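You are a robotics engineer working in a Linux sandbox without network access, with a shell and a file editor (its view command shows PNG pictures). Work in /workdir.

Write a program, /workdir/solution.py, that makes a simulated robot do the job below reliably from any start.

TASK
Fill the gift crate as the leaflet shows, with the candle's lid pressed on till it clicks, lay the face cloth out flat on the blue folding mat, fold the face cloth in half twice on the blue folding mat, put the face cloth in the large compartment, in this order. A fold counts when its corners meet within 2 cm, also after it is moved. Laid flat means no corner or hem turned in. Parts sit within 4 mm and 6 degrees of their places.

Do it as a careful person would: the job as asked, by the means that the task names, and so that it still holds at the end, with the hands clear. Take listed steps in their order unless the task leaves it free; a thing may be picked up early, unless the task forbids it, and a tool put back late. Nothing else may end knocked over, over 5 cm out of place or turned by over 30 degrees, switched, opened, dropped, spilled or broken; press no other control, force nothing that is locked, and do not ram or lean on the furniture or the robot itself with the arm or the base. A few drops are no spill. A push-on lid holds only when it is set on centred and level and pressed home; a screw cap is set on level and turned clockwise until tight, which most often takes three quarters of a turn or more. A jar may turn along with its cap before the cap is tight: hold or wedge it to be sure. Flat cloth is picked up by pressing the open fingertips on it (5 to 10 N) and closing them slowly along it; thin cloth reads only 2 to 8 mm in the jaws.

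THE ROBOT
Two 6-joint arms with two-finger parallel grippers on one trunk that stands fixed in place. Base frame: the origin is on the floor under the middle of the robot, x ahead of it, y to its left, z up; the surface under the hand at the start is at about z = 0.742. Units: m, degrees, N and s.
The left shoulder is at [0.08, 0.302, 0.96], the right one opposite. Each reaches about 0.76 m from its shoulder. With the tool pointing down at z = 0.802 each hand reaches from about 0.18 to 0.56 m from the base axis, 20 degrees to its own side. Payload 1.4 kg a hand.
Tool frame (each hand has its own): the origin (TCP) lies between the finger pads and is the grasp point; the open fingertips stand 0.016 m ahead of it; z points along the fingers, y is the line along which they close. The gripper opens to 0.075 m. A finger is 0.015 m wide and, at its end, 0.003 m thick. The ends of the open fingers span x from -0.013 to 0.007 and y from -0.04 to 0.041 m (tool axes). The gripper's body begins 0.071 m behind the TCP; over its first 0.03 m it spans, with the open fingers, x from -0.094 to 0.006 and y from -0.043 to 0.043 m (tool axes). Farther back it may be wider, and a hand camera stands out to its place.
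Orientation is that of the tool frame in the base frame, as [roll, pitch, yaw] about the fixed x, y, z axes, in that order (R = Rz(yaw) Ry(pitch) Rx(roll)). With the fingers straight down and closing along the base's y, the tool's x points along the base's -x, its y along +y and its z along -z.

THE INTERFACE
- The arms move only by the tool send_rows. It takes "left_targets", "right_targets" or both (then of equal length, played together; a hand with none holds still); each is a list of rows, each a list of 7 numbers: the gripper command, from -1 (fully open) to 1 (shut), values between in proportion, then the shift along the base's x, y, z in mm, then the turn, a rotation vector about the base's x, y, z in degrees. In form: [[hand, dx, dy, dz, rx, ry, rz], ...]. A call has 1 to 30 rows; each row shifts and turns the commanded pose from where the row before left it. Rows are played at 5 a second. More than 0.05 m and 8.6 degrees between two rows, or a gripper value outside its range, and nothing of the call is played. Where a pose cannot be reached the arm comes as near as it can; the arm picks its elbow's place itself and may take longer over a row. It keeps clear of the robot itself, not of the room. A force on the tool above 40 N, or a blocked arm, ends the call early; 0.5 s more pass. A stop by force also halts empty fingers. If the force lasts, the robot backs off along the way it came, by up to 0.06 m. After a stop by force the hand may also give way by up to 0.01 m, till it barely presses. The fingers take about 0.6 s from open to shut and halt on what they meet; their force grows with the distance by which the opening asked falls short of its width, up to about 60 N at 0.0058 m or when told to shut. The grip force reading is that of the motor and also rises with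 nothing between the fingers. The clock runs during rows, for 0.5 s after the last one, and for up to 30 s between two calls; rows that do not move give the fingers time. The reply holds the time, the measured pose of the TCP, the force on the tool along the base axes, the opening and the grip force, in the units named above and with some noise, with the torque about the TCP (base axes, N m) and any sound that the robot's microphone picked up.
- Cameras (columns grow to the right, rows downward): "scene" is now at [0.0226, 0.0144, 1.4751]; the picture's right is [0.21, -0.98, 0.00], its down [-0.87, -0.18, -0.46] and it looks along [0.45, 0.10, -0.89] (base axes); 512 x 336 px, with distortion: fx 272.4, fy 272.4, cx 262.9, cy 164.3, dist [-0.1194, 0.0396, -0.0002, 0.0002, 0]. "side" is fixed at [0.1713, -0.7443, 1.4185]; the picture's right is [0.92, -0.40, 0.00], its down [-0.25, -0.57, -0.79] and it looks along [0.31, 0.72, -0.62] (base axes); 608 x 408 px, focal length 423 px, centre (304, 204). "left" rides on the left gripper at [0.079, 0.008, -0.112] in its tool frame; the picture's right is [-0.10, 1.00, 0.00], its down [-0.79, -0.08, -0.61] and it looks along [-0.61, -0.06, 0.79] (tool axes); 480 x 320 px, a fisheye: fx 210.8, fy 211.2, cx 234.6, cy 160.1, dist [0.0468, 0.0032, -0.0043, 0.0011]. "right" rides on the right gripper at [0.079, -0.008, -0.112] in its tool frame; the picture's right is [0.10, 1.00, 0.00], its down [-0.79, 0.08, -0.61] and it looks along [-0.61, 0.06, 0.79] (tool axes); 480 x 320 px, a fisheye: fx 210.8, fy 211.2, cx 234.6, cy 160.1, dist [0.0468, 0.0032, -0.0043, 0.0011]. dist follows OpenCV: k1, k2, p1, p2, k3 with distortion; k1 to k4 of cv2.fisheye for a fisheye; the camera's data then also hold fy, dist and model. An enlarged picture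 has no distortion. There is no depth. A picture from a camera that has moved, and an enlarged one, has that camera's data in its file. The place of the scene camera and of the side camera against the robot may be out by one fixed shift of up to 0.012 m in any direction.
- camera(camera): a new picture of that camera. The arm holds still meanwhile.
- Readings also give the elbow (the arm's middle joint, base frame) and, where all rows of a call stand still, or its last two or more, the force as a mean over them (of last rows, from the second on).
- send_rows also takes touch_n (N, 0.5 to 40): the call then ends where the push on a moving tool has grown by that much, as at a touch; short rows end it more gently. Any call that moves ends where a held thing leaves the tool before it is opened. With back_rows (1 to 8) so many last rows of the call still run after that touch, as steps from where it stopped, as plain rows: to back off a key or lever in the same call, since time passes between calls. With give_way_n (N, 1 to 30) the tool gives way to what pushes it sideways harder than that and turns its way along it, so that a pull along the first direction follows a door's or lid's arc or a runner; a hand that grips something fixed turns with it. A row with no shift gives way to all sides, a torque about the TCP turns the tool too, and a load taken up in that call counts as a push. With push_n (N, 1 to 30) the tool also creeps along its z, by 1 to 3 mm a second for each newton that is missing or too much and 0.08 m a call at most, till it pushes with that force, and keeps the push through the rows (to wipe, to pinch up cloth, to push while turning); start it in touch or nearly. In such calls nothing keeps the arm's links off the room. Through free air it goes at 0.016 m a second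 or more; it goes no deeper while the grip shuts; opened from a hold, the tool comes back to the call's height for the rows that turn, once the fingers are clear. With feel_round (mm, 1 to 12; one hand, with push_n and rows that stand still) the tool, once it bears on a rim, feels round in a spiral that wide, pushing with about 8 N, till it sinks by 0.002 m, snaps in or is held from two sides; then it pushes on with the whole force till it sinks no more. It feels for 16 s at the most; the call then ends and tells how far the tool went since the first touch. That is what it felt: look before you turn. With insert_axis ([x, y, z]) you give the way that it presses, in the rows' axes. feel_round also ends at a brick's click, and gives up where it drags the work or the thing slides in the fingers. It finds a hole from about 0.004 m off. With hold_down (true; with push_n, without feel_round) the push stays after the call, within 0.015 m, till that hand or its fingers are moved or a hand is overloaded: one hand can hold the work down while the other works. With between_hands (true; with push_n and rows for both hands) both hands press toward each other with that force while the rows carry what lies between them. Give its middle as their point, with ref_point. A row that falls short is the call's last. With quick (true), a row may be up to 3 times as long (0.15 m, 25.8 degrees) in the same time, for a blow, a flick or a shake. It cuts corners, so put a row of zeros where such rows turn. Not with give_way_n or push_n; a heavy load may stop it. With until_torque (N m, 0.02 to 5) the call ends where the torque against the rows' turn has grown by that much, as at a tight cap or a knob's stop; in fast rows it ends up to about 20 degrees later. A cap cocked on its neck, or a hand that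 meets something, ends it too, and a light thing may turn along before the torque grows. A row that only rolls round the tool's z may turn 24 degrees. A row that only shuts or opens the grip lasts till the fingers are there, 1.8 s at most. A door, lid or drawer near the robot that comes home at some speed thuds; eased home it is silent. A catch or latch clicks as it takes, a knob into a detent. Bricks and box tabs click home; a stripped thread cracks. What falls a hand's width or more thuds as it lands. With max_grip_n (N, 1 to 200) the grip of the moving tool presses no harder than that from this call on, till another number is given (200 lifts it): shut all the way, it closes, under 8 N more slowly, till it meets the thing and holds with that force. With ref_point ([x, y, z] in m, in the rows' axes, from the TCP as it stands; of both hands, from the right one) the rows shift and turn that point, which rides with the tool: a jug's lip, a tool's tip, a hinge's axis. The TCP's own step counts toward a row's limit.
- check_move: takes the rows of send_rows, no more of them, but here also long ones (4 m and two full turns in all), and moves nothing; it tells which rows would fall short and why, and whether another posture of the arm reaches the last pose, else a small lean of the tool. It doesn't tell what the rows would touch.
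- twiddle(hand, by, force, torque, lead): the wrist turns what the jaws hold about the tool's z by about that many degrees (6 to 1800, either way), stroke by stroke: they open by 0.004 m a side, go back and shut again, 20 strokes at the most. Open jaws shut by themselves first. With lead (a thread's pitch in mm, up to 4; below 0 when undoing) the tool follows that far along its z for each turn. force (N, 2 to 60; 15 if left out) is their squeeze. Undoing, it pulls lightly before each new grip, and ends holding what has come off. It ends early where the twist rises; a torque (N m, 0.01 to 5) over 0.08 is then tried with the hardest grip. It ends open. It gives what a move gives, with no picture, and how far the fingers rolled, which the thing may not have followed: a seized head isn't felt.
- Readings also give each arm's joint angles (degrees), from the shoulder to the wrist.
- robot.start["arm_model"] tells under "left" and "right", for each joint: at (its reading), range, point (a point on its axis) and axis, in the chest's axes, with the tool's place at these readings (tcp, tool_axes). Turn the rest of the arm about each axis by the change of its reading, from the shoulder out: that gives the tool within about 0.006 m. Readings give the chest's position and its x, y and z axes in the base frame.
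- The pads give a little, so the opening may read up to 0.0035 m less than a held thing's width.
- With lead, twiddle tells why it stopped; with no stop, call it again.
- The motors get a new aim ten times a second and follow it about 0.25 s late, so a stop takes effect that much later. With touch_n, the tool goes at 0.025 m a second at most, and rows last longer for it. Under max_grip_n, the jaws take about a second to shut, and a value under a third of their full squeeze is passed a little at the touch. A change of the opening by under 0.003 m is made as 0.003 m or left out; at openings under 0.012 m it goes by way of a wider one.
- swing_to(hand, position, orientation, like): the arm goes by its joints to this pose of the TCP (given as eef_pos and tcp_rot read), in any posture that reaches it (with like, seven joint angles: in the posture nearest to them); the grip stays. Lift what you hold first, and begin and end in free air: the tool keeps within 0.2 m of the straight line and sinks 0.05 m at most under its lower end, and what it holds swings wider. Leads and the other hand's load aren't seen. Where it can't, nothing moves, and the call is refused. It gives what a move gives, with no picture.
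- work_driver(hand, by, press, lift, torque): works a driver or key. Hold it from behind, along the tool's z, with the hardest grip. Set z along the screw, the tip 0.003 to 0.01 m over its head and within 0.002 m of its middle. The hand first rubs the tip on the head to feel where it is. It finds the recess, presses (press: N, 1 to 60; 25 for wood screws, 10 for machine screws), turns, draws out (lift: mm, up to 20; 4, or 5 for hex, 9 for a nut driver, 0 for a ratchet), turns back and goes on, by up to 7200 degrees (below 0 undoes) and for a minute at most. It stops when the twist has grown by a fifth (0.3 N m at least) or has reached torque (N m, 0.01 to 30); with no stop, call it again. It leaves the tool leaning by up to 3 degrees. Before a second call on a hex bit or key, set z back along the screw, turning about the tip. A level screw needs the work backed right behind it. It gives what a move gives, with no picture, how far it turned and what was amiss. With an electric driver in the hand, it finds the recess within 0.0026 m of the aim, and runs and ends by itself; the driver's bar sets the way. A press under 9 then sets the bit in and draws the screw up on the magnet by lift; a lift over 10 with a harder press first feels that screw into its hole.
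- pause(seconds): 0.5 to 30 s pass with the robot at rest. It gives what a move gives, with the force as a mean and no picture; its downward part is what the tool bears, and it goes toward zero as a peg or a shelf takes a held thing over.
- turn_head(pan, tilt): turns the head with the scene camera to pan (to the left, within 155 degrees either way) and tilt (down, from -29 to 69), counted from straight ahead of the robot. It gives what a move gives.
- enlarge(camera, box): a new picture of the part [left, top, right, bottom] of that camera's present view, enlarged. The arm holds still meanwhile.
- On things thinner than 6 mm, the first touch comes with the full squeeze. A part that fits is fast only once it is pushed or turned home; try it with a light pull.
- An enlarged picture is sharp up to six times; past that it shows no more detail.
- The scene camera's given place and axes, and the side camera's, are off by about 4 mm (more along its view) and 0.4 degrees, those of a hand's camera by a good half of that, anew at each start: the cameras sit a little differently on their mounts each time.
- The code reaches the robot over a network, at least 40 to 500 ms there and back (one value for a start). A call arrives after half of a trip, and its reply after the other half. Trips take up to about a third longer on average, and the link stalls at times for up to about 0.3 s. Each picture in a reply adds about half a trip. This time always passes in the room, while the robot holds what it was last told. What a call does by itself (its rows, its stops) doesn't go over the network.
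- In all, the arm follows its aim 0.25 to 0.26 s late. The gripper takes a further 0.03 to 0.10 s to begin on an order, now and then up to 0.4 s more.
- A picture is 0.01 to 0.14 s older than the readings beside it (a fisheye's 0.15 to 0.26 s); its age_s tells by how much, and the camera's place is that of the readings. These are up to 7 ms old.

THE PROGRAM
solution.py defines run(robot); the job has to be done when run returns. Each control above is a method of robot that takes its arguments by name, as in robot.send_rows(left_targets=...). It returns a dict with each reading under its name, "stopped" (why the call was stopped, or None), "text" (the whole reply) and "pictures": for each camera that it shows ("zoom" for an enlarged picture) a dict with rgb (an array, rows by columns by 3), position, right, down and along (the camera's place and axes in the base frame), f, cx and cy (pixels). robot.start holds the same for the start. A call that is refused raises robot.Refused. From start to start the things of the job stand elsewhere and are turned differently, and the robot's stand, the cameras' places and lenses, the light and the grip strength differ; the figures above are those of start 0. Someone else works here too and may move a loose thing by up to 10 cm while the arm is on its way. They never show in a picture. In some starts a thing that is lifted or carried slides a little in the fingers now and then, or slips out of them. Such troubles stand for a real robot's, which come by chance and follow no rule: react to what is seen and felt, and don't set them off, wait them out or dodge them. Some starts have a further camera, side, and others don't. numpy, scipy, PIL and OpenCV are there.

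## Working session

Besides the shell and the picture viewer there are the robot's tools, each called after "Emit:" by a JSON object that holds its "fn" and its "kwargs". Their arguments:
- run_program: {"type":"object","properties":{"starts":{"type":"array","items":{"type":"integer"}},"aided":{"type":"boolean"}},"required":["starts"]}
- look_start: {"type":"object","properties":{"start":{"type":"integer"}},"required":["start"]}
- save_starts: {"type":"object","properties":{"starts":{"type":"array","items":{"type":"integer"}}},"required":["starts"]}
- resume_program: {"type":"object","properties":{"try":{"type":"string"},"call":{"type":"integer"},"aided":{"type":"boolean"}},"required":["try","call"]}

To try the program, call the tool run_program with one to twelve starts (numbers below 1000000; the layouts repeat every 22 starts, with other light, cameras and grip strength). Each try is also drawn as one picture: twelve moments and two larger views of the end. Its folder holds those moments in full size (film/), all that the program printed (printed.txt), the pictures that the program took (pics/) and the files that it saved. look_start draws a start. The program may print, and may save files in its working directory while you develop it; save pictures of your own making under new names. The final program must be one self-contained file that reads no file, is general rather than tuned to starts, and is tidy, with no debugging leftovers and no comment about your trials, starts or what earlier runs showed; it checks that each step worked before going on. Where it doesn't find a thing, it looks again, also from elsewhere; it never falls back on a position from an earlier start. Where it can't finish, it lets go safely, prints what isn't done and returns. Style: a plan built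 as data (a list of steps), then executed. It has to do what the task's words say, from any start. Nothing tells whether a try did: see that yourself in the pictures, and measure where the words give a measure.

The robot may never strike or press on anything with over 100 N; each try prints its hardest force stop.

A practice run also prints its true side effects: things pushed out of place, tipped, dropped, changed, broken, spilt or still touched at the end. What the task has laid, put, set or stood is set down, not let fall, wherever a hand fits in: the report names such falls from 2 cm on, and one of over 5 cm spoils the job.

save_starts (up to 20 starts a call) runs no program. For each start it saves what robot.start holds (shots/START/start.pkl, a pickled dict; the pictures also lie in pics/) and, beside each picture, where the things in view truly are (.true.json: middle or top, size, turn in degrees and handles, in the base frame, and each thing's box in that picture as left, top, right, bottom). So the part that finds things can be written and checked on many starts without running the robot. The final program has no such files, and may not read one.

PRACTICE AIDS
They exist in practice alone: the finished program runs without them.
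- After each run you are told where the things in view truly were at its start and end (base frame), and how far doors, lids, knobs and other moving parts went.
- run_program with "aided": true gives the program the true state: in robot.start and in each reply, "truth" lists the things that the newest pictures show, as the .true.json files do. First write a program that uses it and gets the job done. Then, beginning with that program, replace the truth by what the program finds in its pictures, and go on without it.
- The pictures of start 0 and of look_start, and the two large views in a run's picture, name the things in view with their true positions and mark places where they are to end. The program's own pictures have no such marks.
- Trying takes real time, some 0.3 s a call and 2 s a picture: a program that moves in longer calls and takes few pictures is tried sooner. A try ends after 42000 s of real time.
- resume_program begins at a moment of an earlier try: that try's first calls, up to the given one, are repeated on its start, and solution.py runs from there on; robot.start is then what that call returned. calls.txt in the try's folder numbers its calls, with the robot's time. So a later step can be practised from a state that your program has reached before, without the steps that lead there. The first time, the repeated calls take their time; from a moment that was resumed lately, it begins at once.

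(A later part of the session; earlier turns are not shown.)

```bash
cd /workdir; ls; wc -l src/*.py
```

```text
dev
pics
runs
shots
solution.py
src
src_014
src_015
src_016
src_017
start0
view
   210 src/a_geom.py
   242 src/b_view.py
   308 src/c_parts.py
   248 src/d_rig.py
   269 src/e_plan.py
   162 src/f_bench.py
   331 src/g_crate.py
    81 src/h_outline.py
   340 src/i_cloth.py
    50 src/j_main.py
  2241 total
```

```bash
cd /workdir; cat src/a_geom.py src/b_view.py src/c_parts.py
```

```text
"""Packs the bath gift crate as its leaflet shows, then spreads, folds and stows the face cloth.

The grid of the folding mat is the common frame: the head camera and both arms are calibrated
against it, and all poses below are in that frame (close to the base frame), in metres.
"""
from dataclasses import dataclass, field
from functools import partial

import cv2
import numpy as np
from scipy import ndimage
from scipy.spatial import cKDTree

cv2.setNumThreads(1)

HANDS = ("left", "right")
SIDE = {"left": 1.0, "right": -1.0}
EX, EY, UP = np.eye(3)


class Failed(Exception):
    """A step did not work."""


# ---------------------------------------------------------------- poses

def rotation(vector):
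    return cv2.Rodrigues(np.asarray(vector, float))[0]


def rotvec(matrix):
    return cv2.Rodrigues(np.ascontiguousarray(matrix))[0].ravel()


def about(axis, degrees):
    return rotation(np.radians(degrees) * np.asarray(axis, float))


def norm(vector):
    return np.sqrt(np.einsum("...i,...i", vector, vector))


def dot(a, b):
    return (a * b).sum(-1)


def unit(vector):
    vector = np.asarray(vector, float)
    return vector / (norm(vector)[..., None] + 1e-12)


def wrap(angle, period=360.0):
    return (angle + period / 2) % period - period / 2


def bearing(vector):
    return np.degrees(np.arctan2(vector[1], vector[0]))


def direction(degrees):
    return np.array([np.cos(np.radians(degrees)), np.sin(np.radians(degrees)), 0.0])


def at_height(point, z):
    return np.array([point[0], point[1], z])


def orthonormal(matrix):
    u, _, vt = np.linalg.svd(matrix)
    return u @ vt


def attitude(heading, tilt=0.0, roll=0.0):
    """Tool axes with the fingers down, then tilted toward the heading and rolled about themselves."""
    return about(UP, heading) @ about(EY, -tilt) @ np.diag([-1.0, 1.0, -1.0]) @ about(UP, roll)


class Pose:
    """A rigid placement, or an array of them. pose @ pose chains two, pose(points) places points."""

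    def __init__(self, p=(0, 0, 0), R=None):
        self.p = np.array(p, float)
        self.R = np.eye(3) if R is None else R

    def __matmul__(self, other):
        return Pose((self.R @ other.p[..., None])[..., 0] + self.p, self.R @ other.R)

    def __call__(self, points):
        return np.asarray(points, float) @ self.R.swapaxes(-1, -2) + (self.p[:, None] if self.p.ndim > 1 else self.p)

    def __getitem__(self, index):
        return Pose(self.p[index], self.R[index])

    def inv(self):
        return Pose(-self.R.T @ self.p, self.R.T)

    def local(self, points):
        return (np.asarray(points, float) - self.p) @ self.R

    def shifted(self, offset):
        return Pose(self.p + offset, self.R)

    def raised(self, height):
        return self.shifted(UP * height)

    def at_height(self, z):
        return Pose(at_height(self.p, z), self.R)

    def nudged(self, twist):
        """Moved by a shift and a rotation vector, both in its own axes."""
        return Pose(self(twist[:3]), self.R @ rotation(twist[3:6]))

    def twist_to(self, other):
        return np.r_[self.local(other.p), rotvec(self.R.T @ other.R)]

    def toward(self, other, share):
        return self.nudged(share * self.twist_to(other))

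    def angle_to(self, other):
        return np.degrees(norm(rotvec(self.R.T @ other.R)))

    @property
    def yaw(self):
        return bearing(self.R[:, 0])

    @property
    def lean(self):
        return np.degrees(np.arccos(np.clip(self.R[2, 2], -1, 1)))


def level(point, yaw=0.0):
    return Pose(point, about(UP, yaw))


def stack(poses):
    return Pose([pose.p for pose in poses], np.array([pose.R for pose in poses]))


# ---------------------------------------------------------------- arm kinematics

class Chain:
    """Closed-form kinematics of one arm (yaw, three pitches, wrist yaw, roll), from its arm model.

    Joint values are in radians, counted from the posture in which the model was given.
    """

    STRAIGHT = np.cos(np.radians(15))

    def __init__(self, model, chest):
        used = [i for i, axis in enumerate(model["axis"]) if norm(axis) > 0.5]
        self.axes = unit(np.array(model["axis"])[used])
        self.points = np.array(model["point"])[used] + chest
        self.tool = Pose(np.array(model["tcp"]) + chest, orthonormal(np.array(model["tool_axes"]).T))
        self.limits = np.radians(np.array(model["range"])[used] - np.array(model["at"])[used, None])
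        self.base = self.points[0]
        self.side = unit(at_height(self.axes[1], 0))
        self.axes[1:4] = self.side
        self.axes[5] = self.tool.R[:, 2] * np.sign(self.axes[5] @ self.tool.R[:, 2])
        self.out = np.cross(self.side, UP)
        roll_axis = self.tool.R[:, 2]
        wrist = self.points[5] + roll_axis * ((self.points[4] - self.points[5]) @ roll_axis)
        wrist -= self.side * ((wrist - self.base) @ self.side)
        self.points[4:] = wrist
        self.wrist = self.tool.local(wrist)
        flat = (self.points[1:5] - self.base) @ (UP + 1j * self.out)
        self.shoulder, self.links = flat[0], np.diff(flat)

    def frames(self, q):
        """The tool's pose, and a point and the direction of each joint's axis."""
        R, t = np.eye(3), np.zeros(3)
        points, axes = np.empty((6, 3)), np.empty((6, 3))
        for i in range(6):
            points[i], axes[i] = R @ self.points[i] + t, R @ self.axes[i]
            R = R @ rotation(self.axes[i] * q[i])
            t = points[i] - R @ self.points[i]
        return Pose(t, R) @ self.tool, points, axes

    def forward(self, q):
        return self.frames(q)[0]

    def inverse(self, pose, zeros=0.0):
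        """Joint values for the poses, and the least margin in degrees to a limit or a straight elbow."""
        wrist = pose.R @ self.wrist + pose.p - self.base
        out = unit(wrist * (1, 1, 0))
        side, plane, first_plane = np.cross(UP, out), UP + 1j * out, UP + 1j * self.out
        x, y, z = np.moveaxis(pose.R, -1, 0)
        x0, y0, z0 = self.tool.R.T
        pitch = np.angle(dot(z, plane) / (z0 @ first_plane))
        span = dot(wrist, plane) - self.shoulder - self.links[2] * np.exp(1j * pitch)
        upper, fore = np.abs(self.links[:2])
        cosine = (abs(span) ** 2 - upper ** 2 - fore ** 2) / (2 * upper * fore)
        bend = np.arccos(np.clip(cosine, -1, self.STRAIGHT))
        lift = np.angle(span) - np.angle(upper + fore * np.exp(1j * bend))
        shoulder = lift - np.angle(self.links[0])
        elbow = lift + bend - np.angle(self.links[1]) - shoulder
        hinge0 = self.axes[4]
        hinge = (np.conj((hinge0 @ first_plane) * np.exp(1j * pitch))[..., None] * plane).real
        q = np.stack([np.arctan2(out @ self.side, out @ self.out) * self.axes[0, 2],
                      shoulder, elbow, pitch - shoulder - elbow,
                      (np.arcsin(np.clip(dot(z, side), -1, 1)) - np.arcsin(z0 @ self.side))
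                      * np.sign(np.cross(hinge0, z0) @ self.side),
                      np.angle((hinge0 @ (x0 + 1j * y0)) / dot(hinge, x + 1j * y)) * np.sign(self.axes[5] @ z0)], -1)
        q = q - zeros
        return q, np.minimum(self.margin(q), np.degrees(0.7 * bend - 10 * np.maximum(cosine - self.STRAIGHT, 0)) - 10.5)

    def margin(self, q):
        return np.degrees(np.minimum(q - self.limits[:, 0], self.limits[:, 1] - q).min(-1))

    def clip(self, q):
        return np.clip(q, self.limits[:, 0] + 0.003, self.limits[:, 1] - 0.003)


# ---------------------------------------------------------------- pictures

TABLE_Z = 0.740
MAT_Z = 0.742
MAT_HALF = np.array([0.165, 0.170])
GRID_PITCH = 0.05
TABLE_GREEN = np.array([0.83, 1.0, 0.87])

# hue and its tolerance in degrees, least and greatest saturation, least brightness
COLOURS = {
    "mat": (214, 14, 0.30, 0.80, 0.15),
    "table": (130, 45, 0.06, 0.33, 0.22),
    "cloth": (341, 14, 0.17, 0.75, 0.18),
    "wood": (33, 12, 0.20, 0.75, 0.20),
    "cork": (27, 11, 0.36, 0.80, 0.12),
    "white": (0, 181, -1.0, 0.20, 0.30),
    "blue": (214, 14, 0.52, 1.00, 0.25),
    "green": (121, 20, 0.32, 0.90, 0.18),
    "orange": (22, 10, 0.58, 1.00, 0.25),
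    "purple": (268, 20, 0.27, 0.90, 0.15),
    "gold": (52, 16, 0.40, 1.00, 0.15),
}


def square(size):
    return np.ones((size, size), np.uint8)


def grow(mask, size):
    return cv2.dilate(mask.astype(np.uint8), square(size)) > 0


def shrink(mask, size):
    return cv2.erode(mask.astype(np.uint8), square(size)) > 0


def largest_blob(mask):
    count, labels, stats, _ = cv2.connectedComponentsWithStats(mask.astype(np.uint8))
    return labels == 1 + np.argmax(stats[1:, 4]) if count > 1 else mask > 0


def pixels_of(mask):
    return np.argwhere(mask)[:, ::-1].astype(float)


def thin_out(rows, count):
    return rows[np.random.default_rng(0).permutation(len(rows))[:count]]


class View:
    """A picture with its lens and the pose of its camera (x right, y down, z ahead)."""

    def __init__(self, picture, gains=1.0):
        self.rgb = picture["rgb"].astype(np.float32) / 255
        self.size = np.array(self.rgb.shape[1::-1])
        self.focal = np.array([picture["f"], picture.get("fy", picture["f"])])
        self.centre = np.array([picture["cx"], picture["cy"]]) - 0.5
        self.lens, self.dist = picture.get("model"), picture.get("dist")
        self.reported = Pose(picture["position"],
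                             orthonormal(np.c_[picture["right"], picture["down"], picture["along"]]))
        self.pose = self.reported
        self.tint(gains)

    def tint(self, gains):
        self.rgb = self.rgb * np.float32(gains)
        self.smooth = cv2.GaussianBlur(self.rgb, (0, 0), 0.9)
        self.hsv = cv2.cvtColor(self.smooth, cv2.COLOR_RGB2HSV)
        self.gradients = [cv2.Sobel(self.smooth, -1, dx, 1 - dx, scale=1 / 8) for dx in (1, 0)]
        self.grain = max(0.008, 3 * np.median(norm(self.gradients[0][::4, ::4])))
        dark = (self.hsv[..., 2] < 0.27) & (self.hsv[..., 1] * self.hsv[..., 2] < 0.05)
        self.fingers = grow(shrink(dark, 5), 11)

    def _stretch(self, r):
        k, s = self.dist, r * r
        if self.lens == "fisheye":
            return 1 + s * (k[0] + s * (k[1] + s * (k[2] + s * k[3])))
        return 1 + s * (k[0] + s * k[1]) if self.lens == "radial" else np.ones_like(r)

    def image_of(self, local):
        """Pixels of points given in the camera's axes."""
        across = norm(local[..., :2])[..., None] + 1e-12
        ahead = local[..., 2:]
        r = np.arctan2(across, ahead) if self.lens == "fisheye" else across / np.maximum(ahead, 1e-3)
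        return local[..., :2] / across * r * self._stretch(r) * self.focal + self.centre

    def project(self, points):
        return self.image_of(self.pose.local(points))

    def local_rays(self, pixels):
        flat = (np.asarray(pixels, float) - self.centre) / self.focal
        seen = r = norm(flat)[..., None] + 1e-12
        for _ in range(8 if self.lens else 0):
            r = seen / self._stretch(r)
        angle = r if self.lens == "fisheye" else np.arctan(r)
        return np.concatenate([flat / seen * np.sin(angle), np.cos(angle)], -1)

    def on_plane(self, pixels, z):
        return meet_plane(self.pose, self.local_rays(pixels), z)

    def contains(self, pixels, border=0):
        return ((pixels >= border) & (pixels <= self.size - 1 - border)).all(-1)

    def lookup(self, image, pixels):
        """The nearest pixel's value, and zero outside the picture."""
        at = np.clip(np.rint(pixels), 0, self.size - 1).astype(int)
        return image[at[..., 1], at[..., 0]] * self.contains(pixels)

    def white_balance(self, table_points):
        """Gains that turn the commonest colour at these points into the table's green."""
        pixels = self.project(table_points)
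        at = np.rint(pixels[self.contains(pixels)]).astype(int)
        colours = self.smooth[at[:, 1], at[:, 0]]
        logs = np.log(TABLE_GREEN / colours[colours.min(1) > 0.2])
        logs -= logs.mean(1, keepdims=True)
        alike = max(cKDTree(logs).query_ball_point(logs, 0.03), key=len)
        return np.exp(np.median(logs[alike], 0))

    def mask(self, colour):
        hue, tolerance, least, most, darkest = COLOURS[colour]
        h, s, v = cv2.split(self.hsv)
        return (np.abs(wrap(h - hue)) < tolerance) & (s > least) & (s <= most) & (v > darkest)


def meet_plane(camera, local_rays, z):
    rays = local_rays @ camera.R.T
    return camera.p + rays * ((z - camera.p[2]) / np.minimum(rays[..., 2:], -0.03))


def solve(residuals, scale, start=None, spread=1.0, rounds=8, usual=0.0):
    """Least squares that discounts residuals beyond `spread`; a parameter `scale` off `usual` costs one unit."""
    scale = np.asarray(scale, float)
    eye = np.eye(len(scale))
    x = np.zeros(len(scale)) if start is None else (start - usual) / scale
    for _ in range(rounds):
        now = residuals(usual + x * scale)
        slope = np.stack([residuals(usual + (x + 1e-5 * e) * scale) - now for e in eye], 1) / 1e-5
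        weighted = slope.T / (1 + (now / spread) ** 2) * (np.abs(slope).max(1) < 1e4)
        step = np.linalg.solve(weighted @ slope + eye, -weighted @ now - x)
        x = x + step
        if np.abs(step).max() < 2e-3:
            break
    return usual + x * scale


# ---------------------------------------------------------------- the mat

def mat_features(view):
    """Pixels on the mat's grid lines, just inside its border, and on the table just outside it."""
    region = largest_blob(grow(shrink(grow(view.mask("mat"), 9), 17), 9))
    outside = shrink(view.mask("table"), 5) & grow(region, 25)
    down, right = np.gradient(cv2.GaussianBlur(view.rgb[..., 0], (0, 0), 1.3))
    mixed, across = np.gradient(right)
    along = np.gradient(down, axis=0)
    curve = (across + along) / 2 - np.hypot((across - along) / 2, mixed)
    ridge = (curve < -0.009) & shrink(region, 5)
    angle = 0.5 * np.arctan2(2 * mixed[ridge], (across - along)[ridge]) + np.pi / 2
    normal = np.c_[np.cos(angle), np.sin(angle)]
    step = -normal * ((np.c_[right[ridge], down[ridge]] * normal).sum(1) / curve[ridge])[:, None]
    lines = (pixels_of(ridge) + step)[np.abs(step).max(1) < 0.55]
    return lines, pixels_of(region & ~shrink(region, 17)), pixels_of(outside)


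def locate_camera(view, mat, shift=0.01, turn=5.0):
    """The camera's pose from its picture of the mat, or None; view.pose is off by about shift and turn."""
    lines, inside, outside = (view.local_rays(thin_out(pixels, count))
                              for pixels, count in zip(mat_features(view), (900, 150, 150)))
    if len(lines) < 250:
        return None
    guess, scale = mat.inv() @ view.pose, np.repeat([shift, np.radians(turn)], 3)

    def landing(twist, rays):
        camera = guess.nudged(twist)
        points = meet_plane(camera, rays, 0.0)
        return points[:, :2], view.focal[0] / norm(points - camera.p)

    def off_grid(twist, rays):
        points, pixels_per_metre = landing(twist, rays)
        off = points - np.clip(np.rint(points / GRID_PITCH), -3, 3) * GRID_PITCH
< truncated lines 391-478 >
...within, nearest + within
        return np.maximum(enter.max(1), 0) < np.minimum(leave.min(1), 1)

    def rim(self, end, spacing, ease=0.0):
        """Points round its top (end = 1) or bottom (end = -1), each with the edge's direction."""
        if self.round:
            angle = np.linspace(0, 2 * np.pi, int(2 * np.pi * self.half[0] / spacing) + 4, endpoint=False)
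            out = np.c_[np.cos(angle), np.sin(angle), 0 * angle]
            return np.c_[self.centre + (out + end * UP) * (self.half - ease), np.cross(UP, out)]
        return np.concatenate([self.line((sign * out + end * UP) * self.half, along, spacing)
                               for out, along in ((EX, EY), (EY, EX)) for sign in (-1, 1)])

    def line(self, middle, along, spacing):
        count = int(2 * (self.half @ along) / spacing) + 6
        shares = (np.arange(count)[:, None] + 0.5) * 2 / count - 1
        return np.c_[self.centre + middle + shares * along * self.half, np.tile(along, (count, 1))]

    def sides(self, eye, spacing):
        """Points on its upright edges, or on the outline of its round wall as the eye sees it."""
        if self.round:
            toward = at_height(eye - self.centre, 0)
            angle = np.degrees(np.arccos(min(self.half[0] / norm(toward), 1)))
            middles = [direction(bearing(toward) + sign * angle) for sign in (-1, 1)]
        else:
            middles = [a * EX + b * EY for a in (-1, 1) for b in (-1, 1)]
        return np.concatenate([self.line(middle * self.half, UP, spacing) for middle in middles])


def box(x, y, z, is_round=False):
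    """A solid from its spans in millimetres; a single number is a half width."""
    low, high = np.transpose([span if np.ndim(span) else (-span, span) for span in (x, y, z)]) / 1000
    return Solid((low + high) / 2, np.abs(high - low) / 2, is_round)


def cylinder(radius, z, x=0.0):
    return box((x - radius, x + radius), radius, z, True)


def rings(radius, *heights):
    """Solids whose top edges are the borders of a label or a cap."""
    return [cylinder(radius, (0, z)) for z in heights]


@dataclass(eq=False)
class Part:
    """A rigid thing. Its frame stands at the middle of its foot.

    `drawn` are the solids whose edges show in pictures, `rims` those of which only the top edge shows.
    """
    name: str
    colour: str
    solids: list
    drawn: list = None
    rims: list = ()
    holes: list = ()
    pose: Pose = None
    seated_in: "Part" = None

    def __post_init__(self):
        self.drawn = self.drawn or self.solids
        self.round = self.solids[0].round
        self.half = np.max([solid.centre + solid.half for solid in self.solids], 0) * (1, 1, 0.5)
        self.height = 2 * self.half[2]
        self.middle = UP * self.half[2]
        self.hull = np.concatenate([solid.rim(end, 0.008) for solid in self.drawn for end in (-1, 1)])[:, :3]

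    def distance(self, points):
        local = self.pose.local(points)
        return np.max([np.min([solid.distance(local) for solid in self.solids], 0)]
                      + [-hole.distance(local) for hole in self.holes], 0)

    def resting(self, spot, turn):
        """Its pose when it rests on the spot, turned so."""
        return Pose(spot - at_height(turn @ self.middle, (self.hull @ turn[2]).min()), turn)

    def shows_yaw(self, pose):
        return not self.round or abs(pose.R[2, 2]) < 0.9

    def blocks(self, pose, points, ends):
        points, ends = pose.local(points), pose.local(ends)
        return np.any([solid.blocks(points, ends) for solid in self.solids], 0)

    def edges(self, pose, eye, others=(), shift=0.0):
        """Points on the edges that the eye sees, and their directions. The other things are taken to be off by the shift."""
        spacing = norm(self.half) / 30
        ease = 0.0003 * self.round
        outline = np.concatenate([solid.rim(end, spacing, ease) for solid in self.drawn for end in (-1, 1)]
                                 + [solid.sides(pose.local(eye), spacing) for solid in self.drawn])
        if self.round:
            points = pose(outline[:, :3])
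            outline = outline[~self.blocks(pose, points, 2 * points - eye)]
        edges = np.concatenate([outline] + [solid.rim(1, spacing) for solid in self.rims])
        points = pose(edges[:, :3])
        hidden = self.blocks(pose, points, eye)
        for other in others:
            hidden |= other.blocks(other.pose.shifted(shift), points, eye)
        return points[~hidden], edges[~hidden, 3:] @ pose.R.T


HOLDER_FLOOR = 0.005
CRATE_FLOOR = 0.006
COMPARTMENT = np.array([-0.034, 0, 0])

# for each item: its hole's place along the insert, and the hole's radius, in millimetres
HOLES = {"shower gel": (-74.2, 14.8), "lotion": (-38.6, 14.8), "lip balm": (-8.0, 9.8),
         "bath salts": (25.6, 17.8), "candle": (69.2, 19.8)}


def make_parts():
    bottle = [cylinder(14, (0, 60)), cylinder(9.3, (68, 82))]
    shoulder = [cylinder(13.9, (50, 64)), cylinder(11.5, (60, 69))]
    candle = [cylinder(19, (0, 36))]
    walls = [solid for s in (-1, 1) for solid in (
        box((s * 131, s * 137), 102, (0, 46)), box(137, (s * 96, s * 102), (0, 46)),
        box((58.5, 62.5), (s * 91, s * 97), (0, 46)), box((69.5, 73.5), (s * 91, s * 97), (0, 46)))]
    return {part.name: part for part in (
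        Part("crate", "wood", walls + [box(137, 102, (0, 6))], [box(137, 102, (0, 46))], [box(131, 96, (6, 46))]),
        Part("divider", "white", [box(95, 3, (0, 52))]),
        Part("insert", "cork", [box(94.5, 26, (0, 26))],
             rims=[cylinder(radius, (12, 26), x) for x, radius in HOLES.values()],
             holes=[cylinder(radius, (12, 60), x) for x, radius in HOLES.values()]),
        Part("shower gel", "blue", bottle + shoulder, bottle, rings(14, 21.5, 45.7)),
        Part("lotion", "green", bottle + shoulder, bottle, rings(14, 21.5, 45.7)),
        Part("lip balm", "orange", [cylinder(9, (0, 68))], rims=rings(9, 19.3, 41.5, 49.5)),
        Part("bath salts", "purple", [cylinder(17, (0, 62))], rims=rings(17, 20.1, 42, 49.8)),
        Part("candle", "gold", candle + [cylinder(17.6, (30, 44))], candle, [cylinder(16.4, (40, 44))]),
        Part("lid", "gold", [cylinder(19.6, (0, 12.7))], rims=rings(17.8, 0)))}


# ---------------------------------------------------------------- finding parts in pictures

@dataclass
class Sighting:
    """A fitted pose, the share of the part's visible edge points that bear it out, and how many there are."""
    pose: Pose
    quality: float
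    points: int


def best_of(sightings):
    """The sighting that has the most evidence for it."""
    return max(filter(None, sightings), key=lambda sighting: (sighting.quality - 0.45) * sighting.points, default=None)


def doubt(across, height, lean, yaw):
    """Covariance of a shift in millimetres and a turn in degrees about a part's middle, in the room's axes."""
    return np.diag(np.r_[np.array([across, across, height]) / 1000, np.radians([lean, lean, yaw])] ** 2 + 1e-12)


def displaced(part, pose, twist):
    middle, turn = pose(part.middle), rotation(twist[3:])
    return Pose(turn @ (pose.p - middle) + middle + twist[:3], turn @ pose.R)


def edge_profiles(view, part, guess, twist, others, spread):
    """Searches across each visible edge of the part.

    Gives how a twist moves the edges, in pixels, and for every offset searched the way to the nearest edge seen.
    """
    pose = displaced(part, guess, twist)
    points, along = part.edges(pose, view.pose.p, others, twist[:3] * bool(part.seated_in))
    pixels = view.project(points)
    keep = view.contains(pixels, 4) & ~view.lookup(view.fingers, pixels)
    points, along, pixels = points[keep], along[keep], pixels[keep]
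    if len(points) < 20:
        return None, None
    tangent = unit(view.project(points + 1e-4 * along) - pixels)
    normal = tangent[:, ::-1] * (1, -1)
    per_shift = np.stack([dot(view.project(points + 1e-5 * e) - pixels, normal) / 1e-5 for e in np.eye(3)], 1)
    slope = np.c_[per_shift, np.cross(points - pose(part.middle), per_shift)]
    reach = int(min(3 * norm(slope @ spread).max(), 90)) + 5
    offsets = np.arange(-reach - 1, reach + 2)
    grid = (pixels[:, None] + offsets[:, None] * normal[:, None]).astype(np.float32)
    right, down = (cv2.remap(image, grid[..., 0], grid[..., 1], cv2.INTER_LINEAR) for image in view.gradients)
    strength, sideways = (norm(right * d[:, :1, None] + down * d[:, 1:, None]) for d in (normal, tangent))
    before, here, after = strength[:, :-2], strength[:, 1:-1], strength[:, 2:]
    peak = ((here > before) & (here >= after) & (here > view.grain) & (here > 2 * sideways[:, 1:-1])
            & (here > 0.45 * ndimage.maximum_filter1d(here, 9)))
    places = offsets[1:-1] + (after - before) / (2 * np.maximum(2 * here - before - after, 1e-9))
    below = np.maximum.accumulate(np.where(peak, places, -1e3), 1) - offsets[1:-1]
    above = np.minimum.accumulate(np.where(peak, places, 1e3)[:, ::-1], 1)[:, ::-1] - offsets[1:-1]
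    return slope, np.where(np.abs(below) < np.abs(above), below, above)


def best_twist(slope, gaps, spread):
    """Random search, coarse to fine, for the twist that brings most edges onto edges in the picture."""
    random = np.random.default_rng(0)
    rows = thin_out(np.arange(len(gaps)), 140)
    moves, reach, misses = (slope @ spread)[rows], gaps.shape[1] // 2, np.abs(gaps)
    best = np.zeros((1, 6))
    for size in (1.2, 0.5, 0.25, 0.12, 0.06):
        tries = np.r_[best, best[random.integers(len(best), size=900)] + size * random.normal(size=(900, 6))]
        at = np.clip(np.rint(tries @ moves.T).astype(int) + reach, 0, 2 * reach)
        tolerance = max(1.5, size * reach / 7)
        cost = np.minimum(misses[rows, at] / tolerance, 1).mean(1) + 0.004 * dot(tries, tries)
        best = tries[np.argsort(cost)[:15]]
    return spread @ best[0]


def track(view, part, guess, uncertainty, others=()):
    """Fits the part's edges to the picture, starting from a guess with that covariance."""
    spread, twist = np.linalg.cholesky(uncertainty), np.zeros(6)
    others = [other for other in others if other is not part and other.pose is not None]
    for share, tolerance in ((1, 0), (0.3, 0), (0, 3.0), (0, 2.0), (0, 1.5), (0, 1.5)):
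        slope, gaps = edge_profiles(view, part, guess, twist, others, spread * share)
        if slope is None:
            return Sighting(guess, 0.0, len(part.hull))
        if share:
            twist = twist + best_twist(slope, gaps, spread * share)
            continue
        gap = gaps[:, gaps.shape[1] // 2]
        blur = np.maximum(1, 0.00025 * norm(slope[:, :3]))
        weighted = slope.T * np.maximum(1 - (gap / (1.5 * tolerance * blur)) ** 2, 0) ** 2 / (1.5 * blur) ** 2
        prior = np.linalg.inv(uncertainty)
        twist = twist + np.linalg.solve(weighted @ slope + prior, weighted @ gap - prior @ twist)
    return Sighting(displaced(part, guess, twist), (np.abs(gap) < 1.3 * blur).sum() / (len(gap) + 10), len(gap))


# colours that may be mistaken for one another
LOOKALIKES = {"cork": ("wood",), "orange": ("wood", "cork"), "gold": ("wood", "cork", "gold"), "white": ("wood", "white")}


def silhouette(view, points):
    mask = np.zeros(view.rgb.shape[:2], np.uint8)
    return cv2.fillConvexPoly(mask, cv2.convexHull(np.rint(view.project(points)).astype(np.int32)), 1) > 0


def resting_poses(part, fallen):
    """The ways in which the part may stand or lie on the table, with its middle over the origin."""
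    if fallen:
        return [part.resting(UP * TABLE_Z, about(UP, yaw) @ about(EX, 90)) for yaw in range(0, 360, 12 if part.round else 8)]
    yaws = {"crate": range(-30, 31, 5), "divider": range(-90, 90, 6), "insert": range(-90, 90, 9)}
    return [level(UP * (TABLE_Z + HOLDER_FLOOR * (part.name == "divider")), yaw) for yaw in yaws.get(part.name, [0])]


def half_turns(part, pose, upright):
    """The pose, and the other poses that give the part about the same outline."""
    axes = {"crate": [], "divider": [], "insert": [UP, EX, EY]}.get(part.name, [EY])
    poses = [pose] + [displaced(part, pose, np.r_[0, 0, 0, np.pi * pose.R @ axis]) for axis in axes]
    return [pose for pose in poses if pose.lean < 45 or not upright]


def rough_poses(view, part, others, fallen):
    """Poses at which the part's outline fits a patch of its colour, best first."""
    mask = view.mask(part.colour) & ~view.mask("table")
    for other in others:
        if other is not part and other.pose is not None and other.colour in LOOKALIKES.get(part.colour, ()):
            mask &= ~silhouette(view, other.pose(other.hull))
    count, labels, stats, centres = cv2.connectedComponentsWithStats(grow(mask, 5).astype(np.uint8))
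    found = []
    for blob in 1 + np.argsort(-stats[1:, 4])[:12]:
        for rest in resting_poses(part, fallen):
            middle = rest(part.middle)
            spot = view.on_plane(centres[blob], middle[2])
            outline = view.project(rest(part.hull) + spot - middle) - centres[blob]
            outline = cv2.convexHull(np.rint(outline).astype(np.int32))
            area, size = cv2.contourArea(outline), np.abs(outline).max() + 6
            if norm(spot[:2]) > 1.05 or area < 12 or stats[blob, 4] < 0.15 * area:
                break
            inside = cv2.fillConvexPoly(np.zeros((2 * size + 1,) * 2, np.uint8), outline + size, 1) > 0
            ring = grow(inside, 11) & ~inside
            kernel = (inside / inside.sum() - ring / ring.sum()).astype(np.float32)
            left, top, width, height = stats[blob, :4]
            window = np.pad(mask, size)[top:top + height + 2 * size, left:left + width + 2 * size]
            _, score, _, at = cv2.minMaxLoc(cv2.matchTemplate(window.astype(np.float32), kernel, cv2.TM_CCORR))
            if score > 0.2:
                found.append((score, rest.shifted(view.on_plane(np.add(at, (left, top)), middle[2]) - middle)))
    poses = []
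    for _, pose in sorted(found, key=lambda item: -item[0]):
        if all(norm(pose(part.middle) - other(part.middle)) > 0.02 or abs(wrap(pose.angle_to(other), 180)) > 20 for other in poses):
            poses.append(pose)
    return poses[:3]


def spot(view, part, others, upright):
    """The best sighting of the part anywhere in the picture, upright or any way up; or None."""
    poses = rough_poses(view, part, others, False) + ([] if upright else rough_poses(view, part, others, True))
    sightings = [track(view, part, pose, doubt(6, 1, 0, 5 * part.shows_yaw(pose)), others)
                 for rough in poses for pose in half_turns(part, rough, upright)]
    sightings = [sighting for sighting in sightings if view.contains(view.project(sighting.pose(part.hull))).mean() > 0.85]
    for twin in (other for other in others if other.colour == part.colour and other is not part):
        sightings = [sighting for sighting in sightings if np.median(twin.distance(sighting.pose(part.hull))) > 0.015]
    return best_of(sightings)
```

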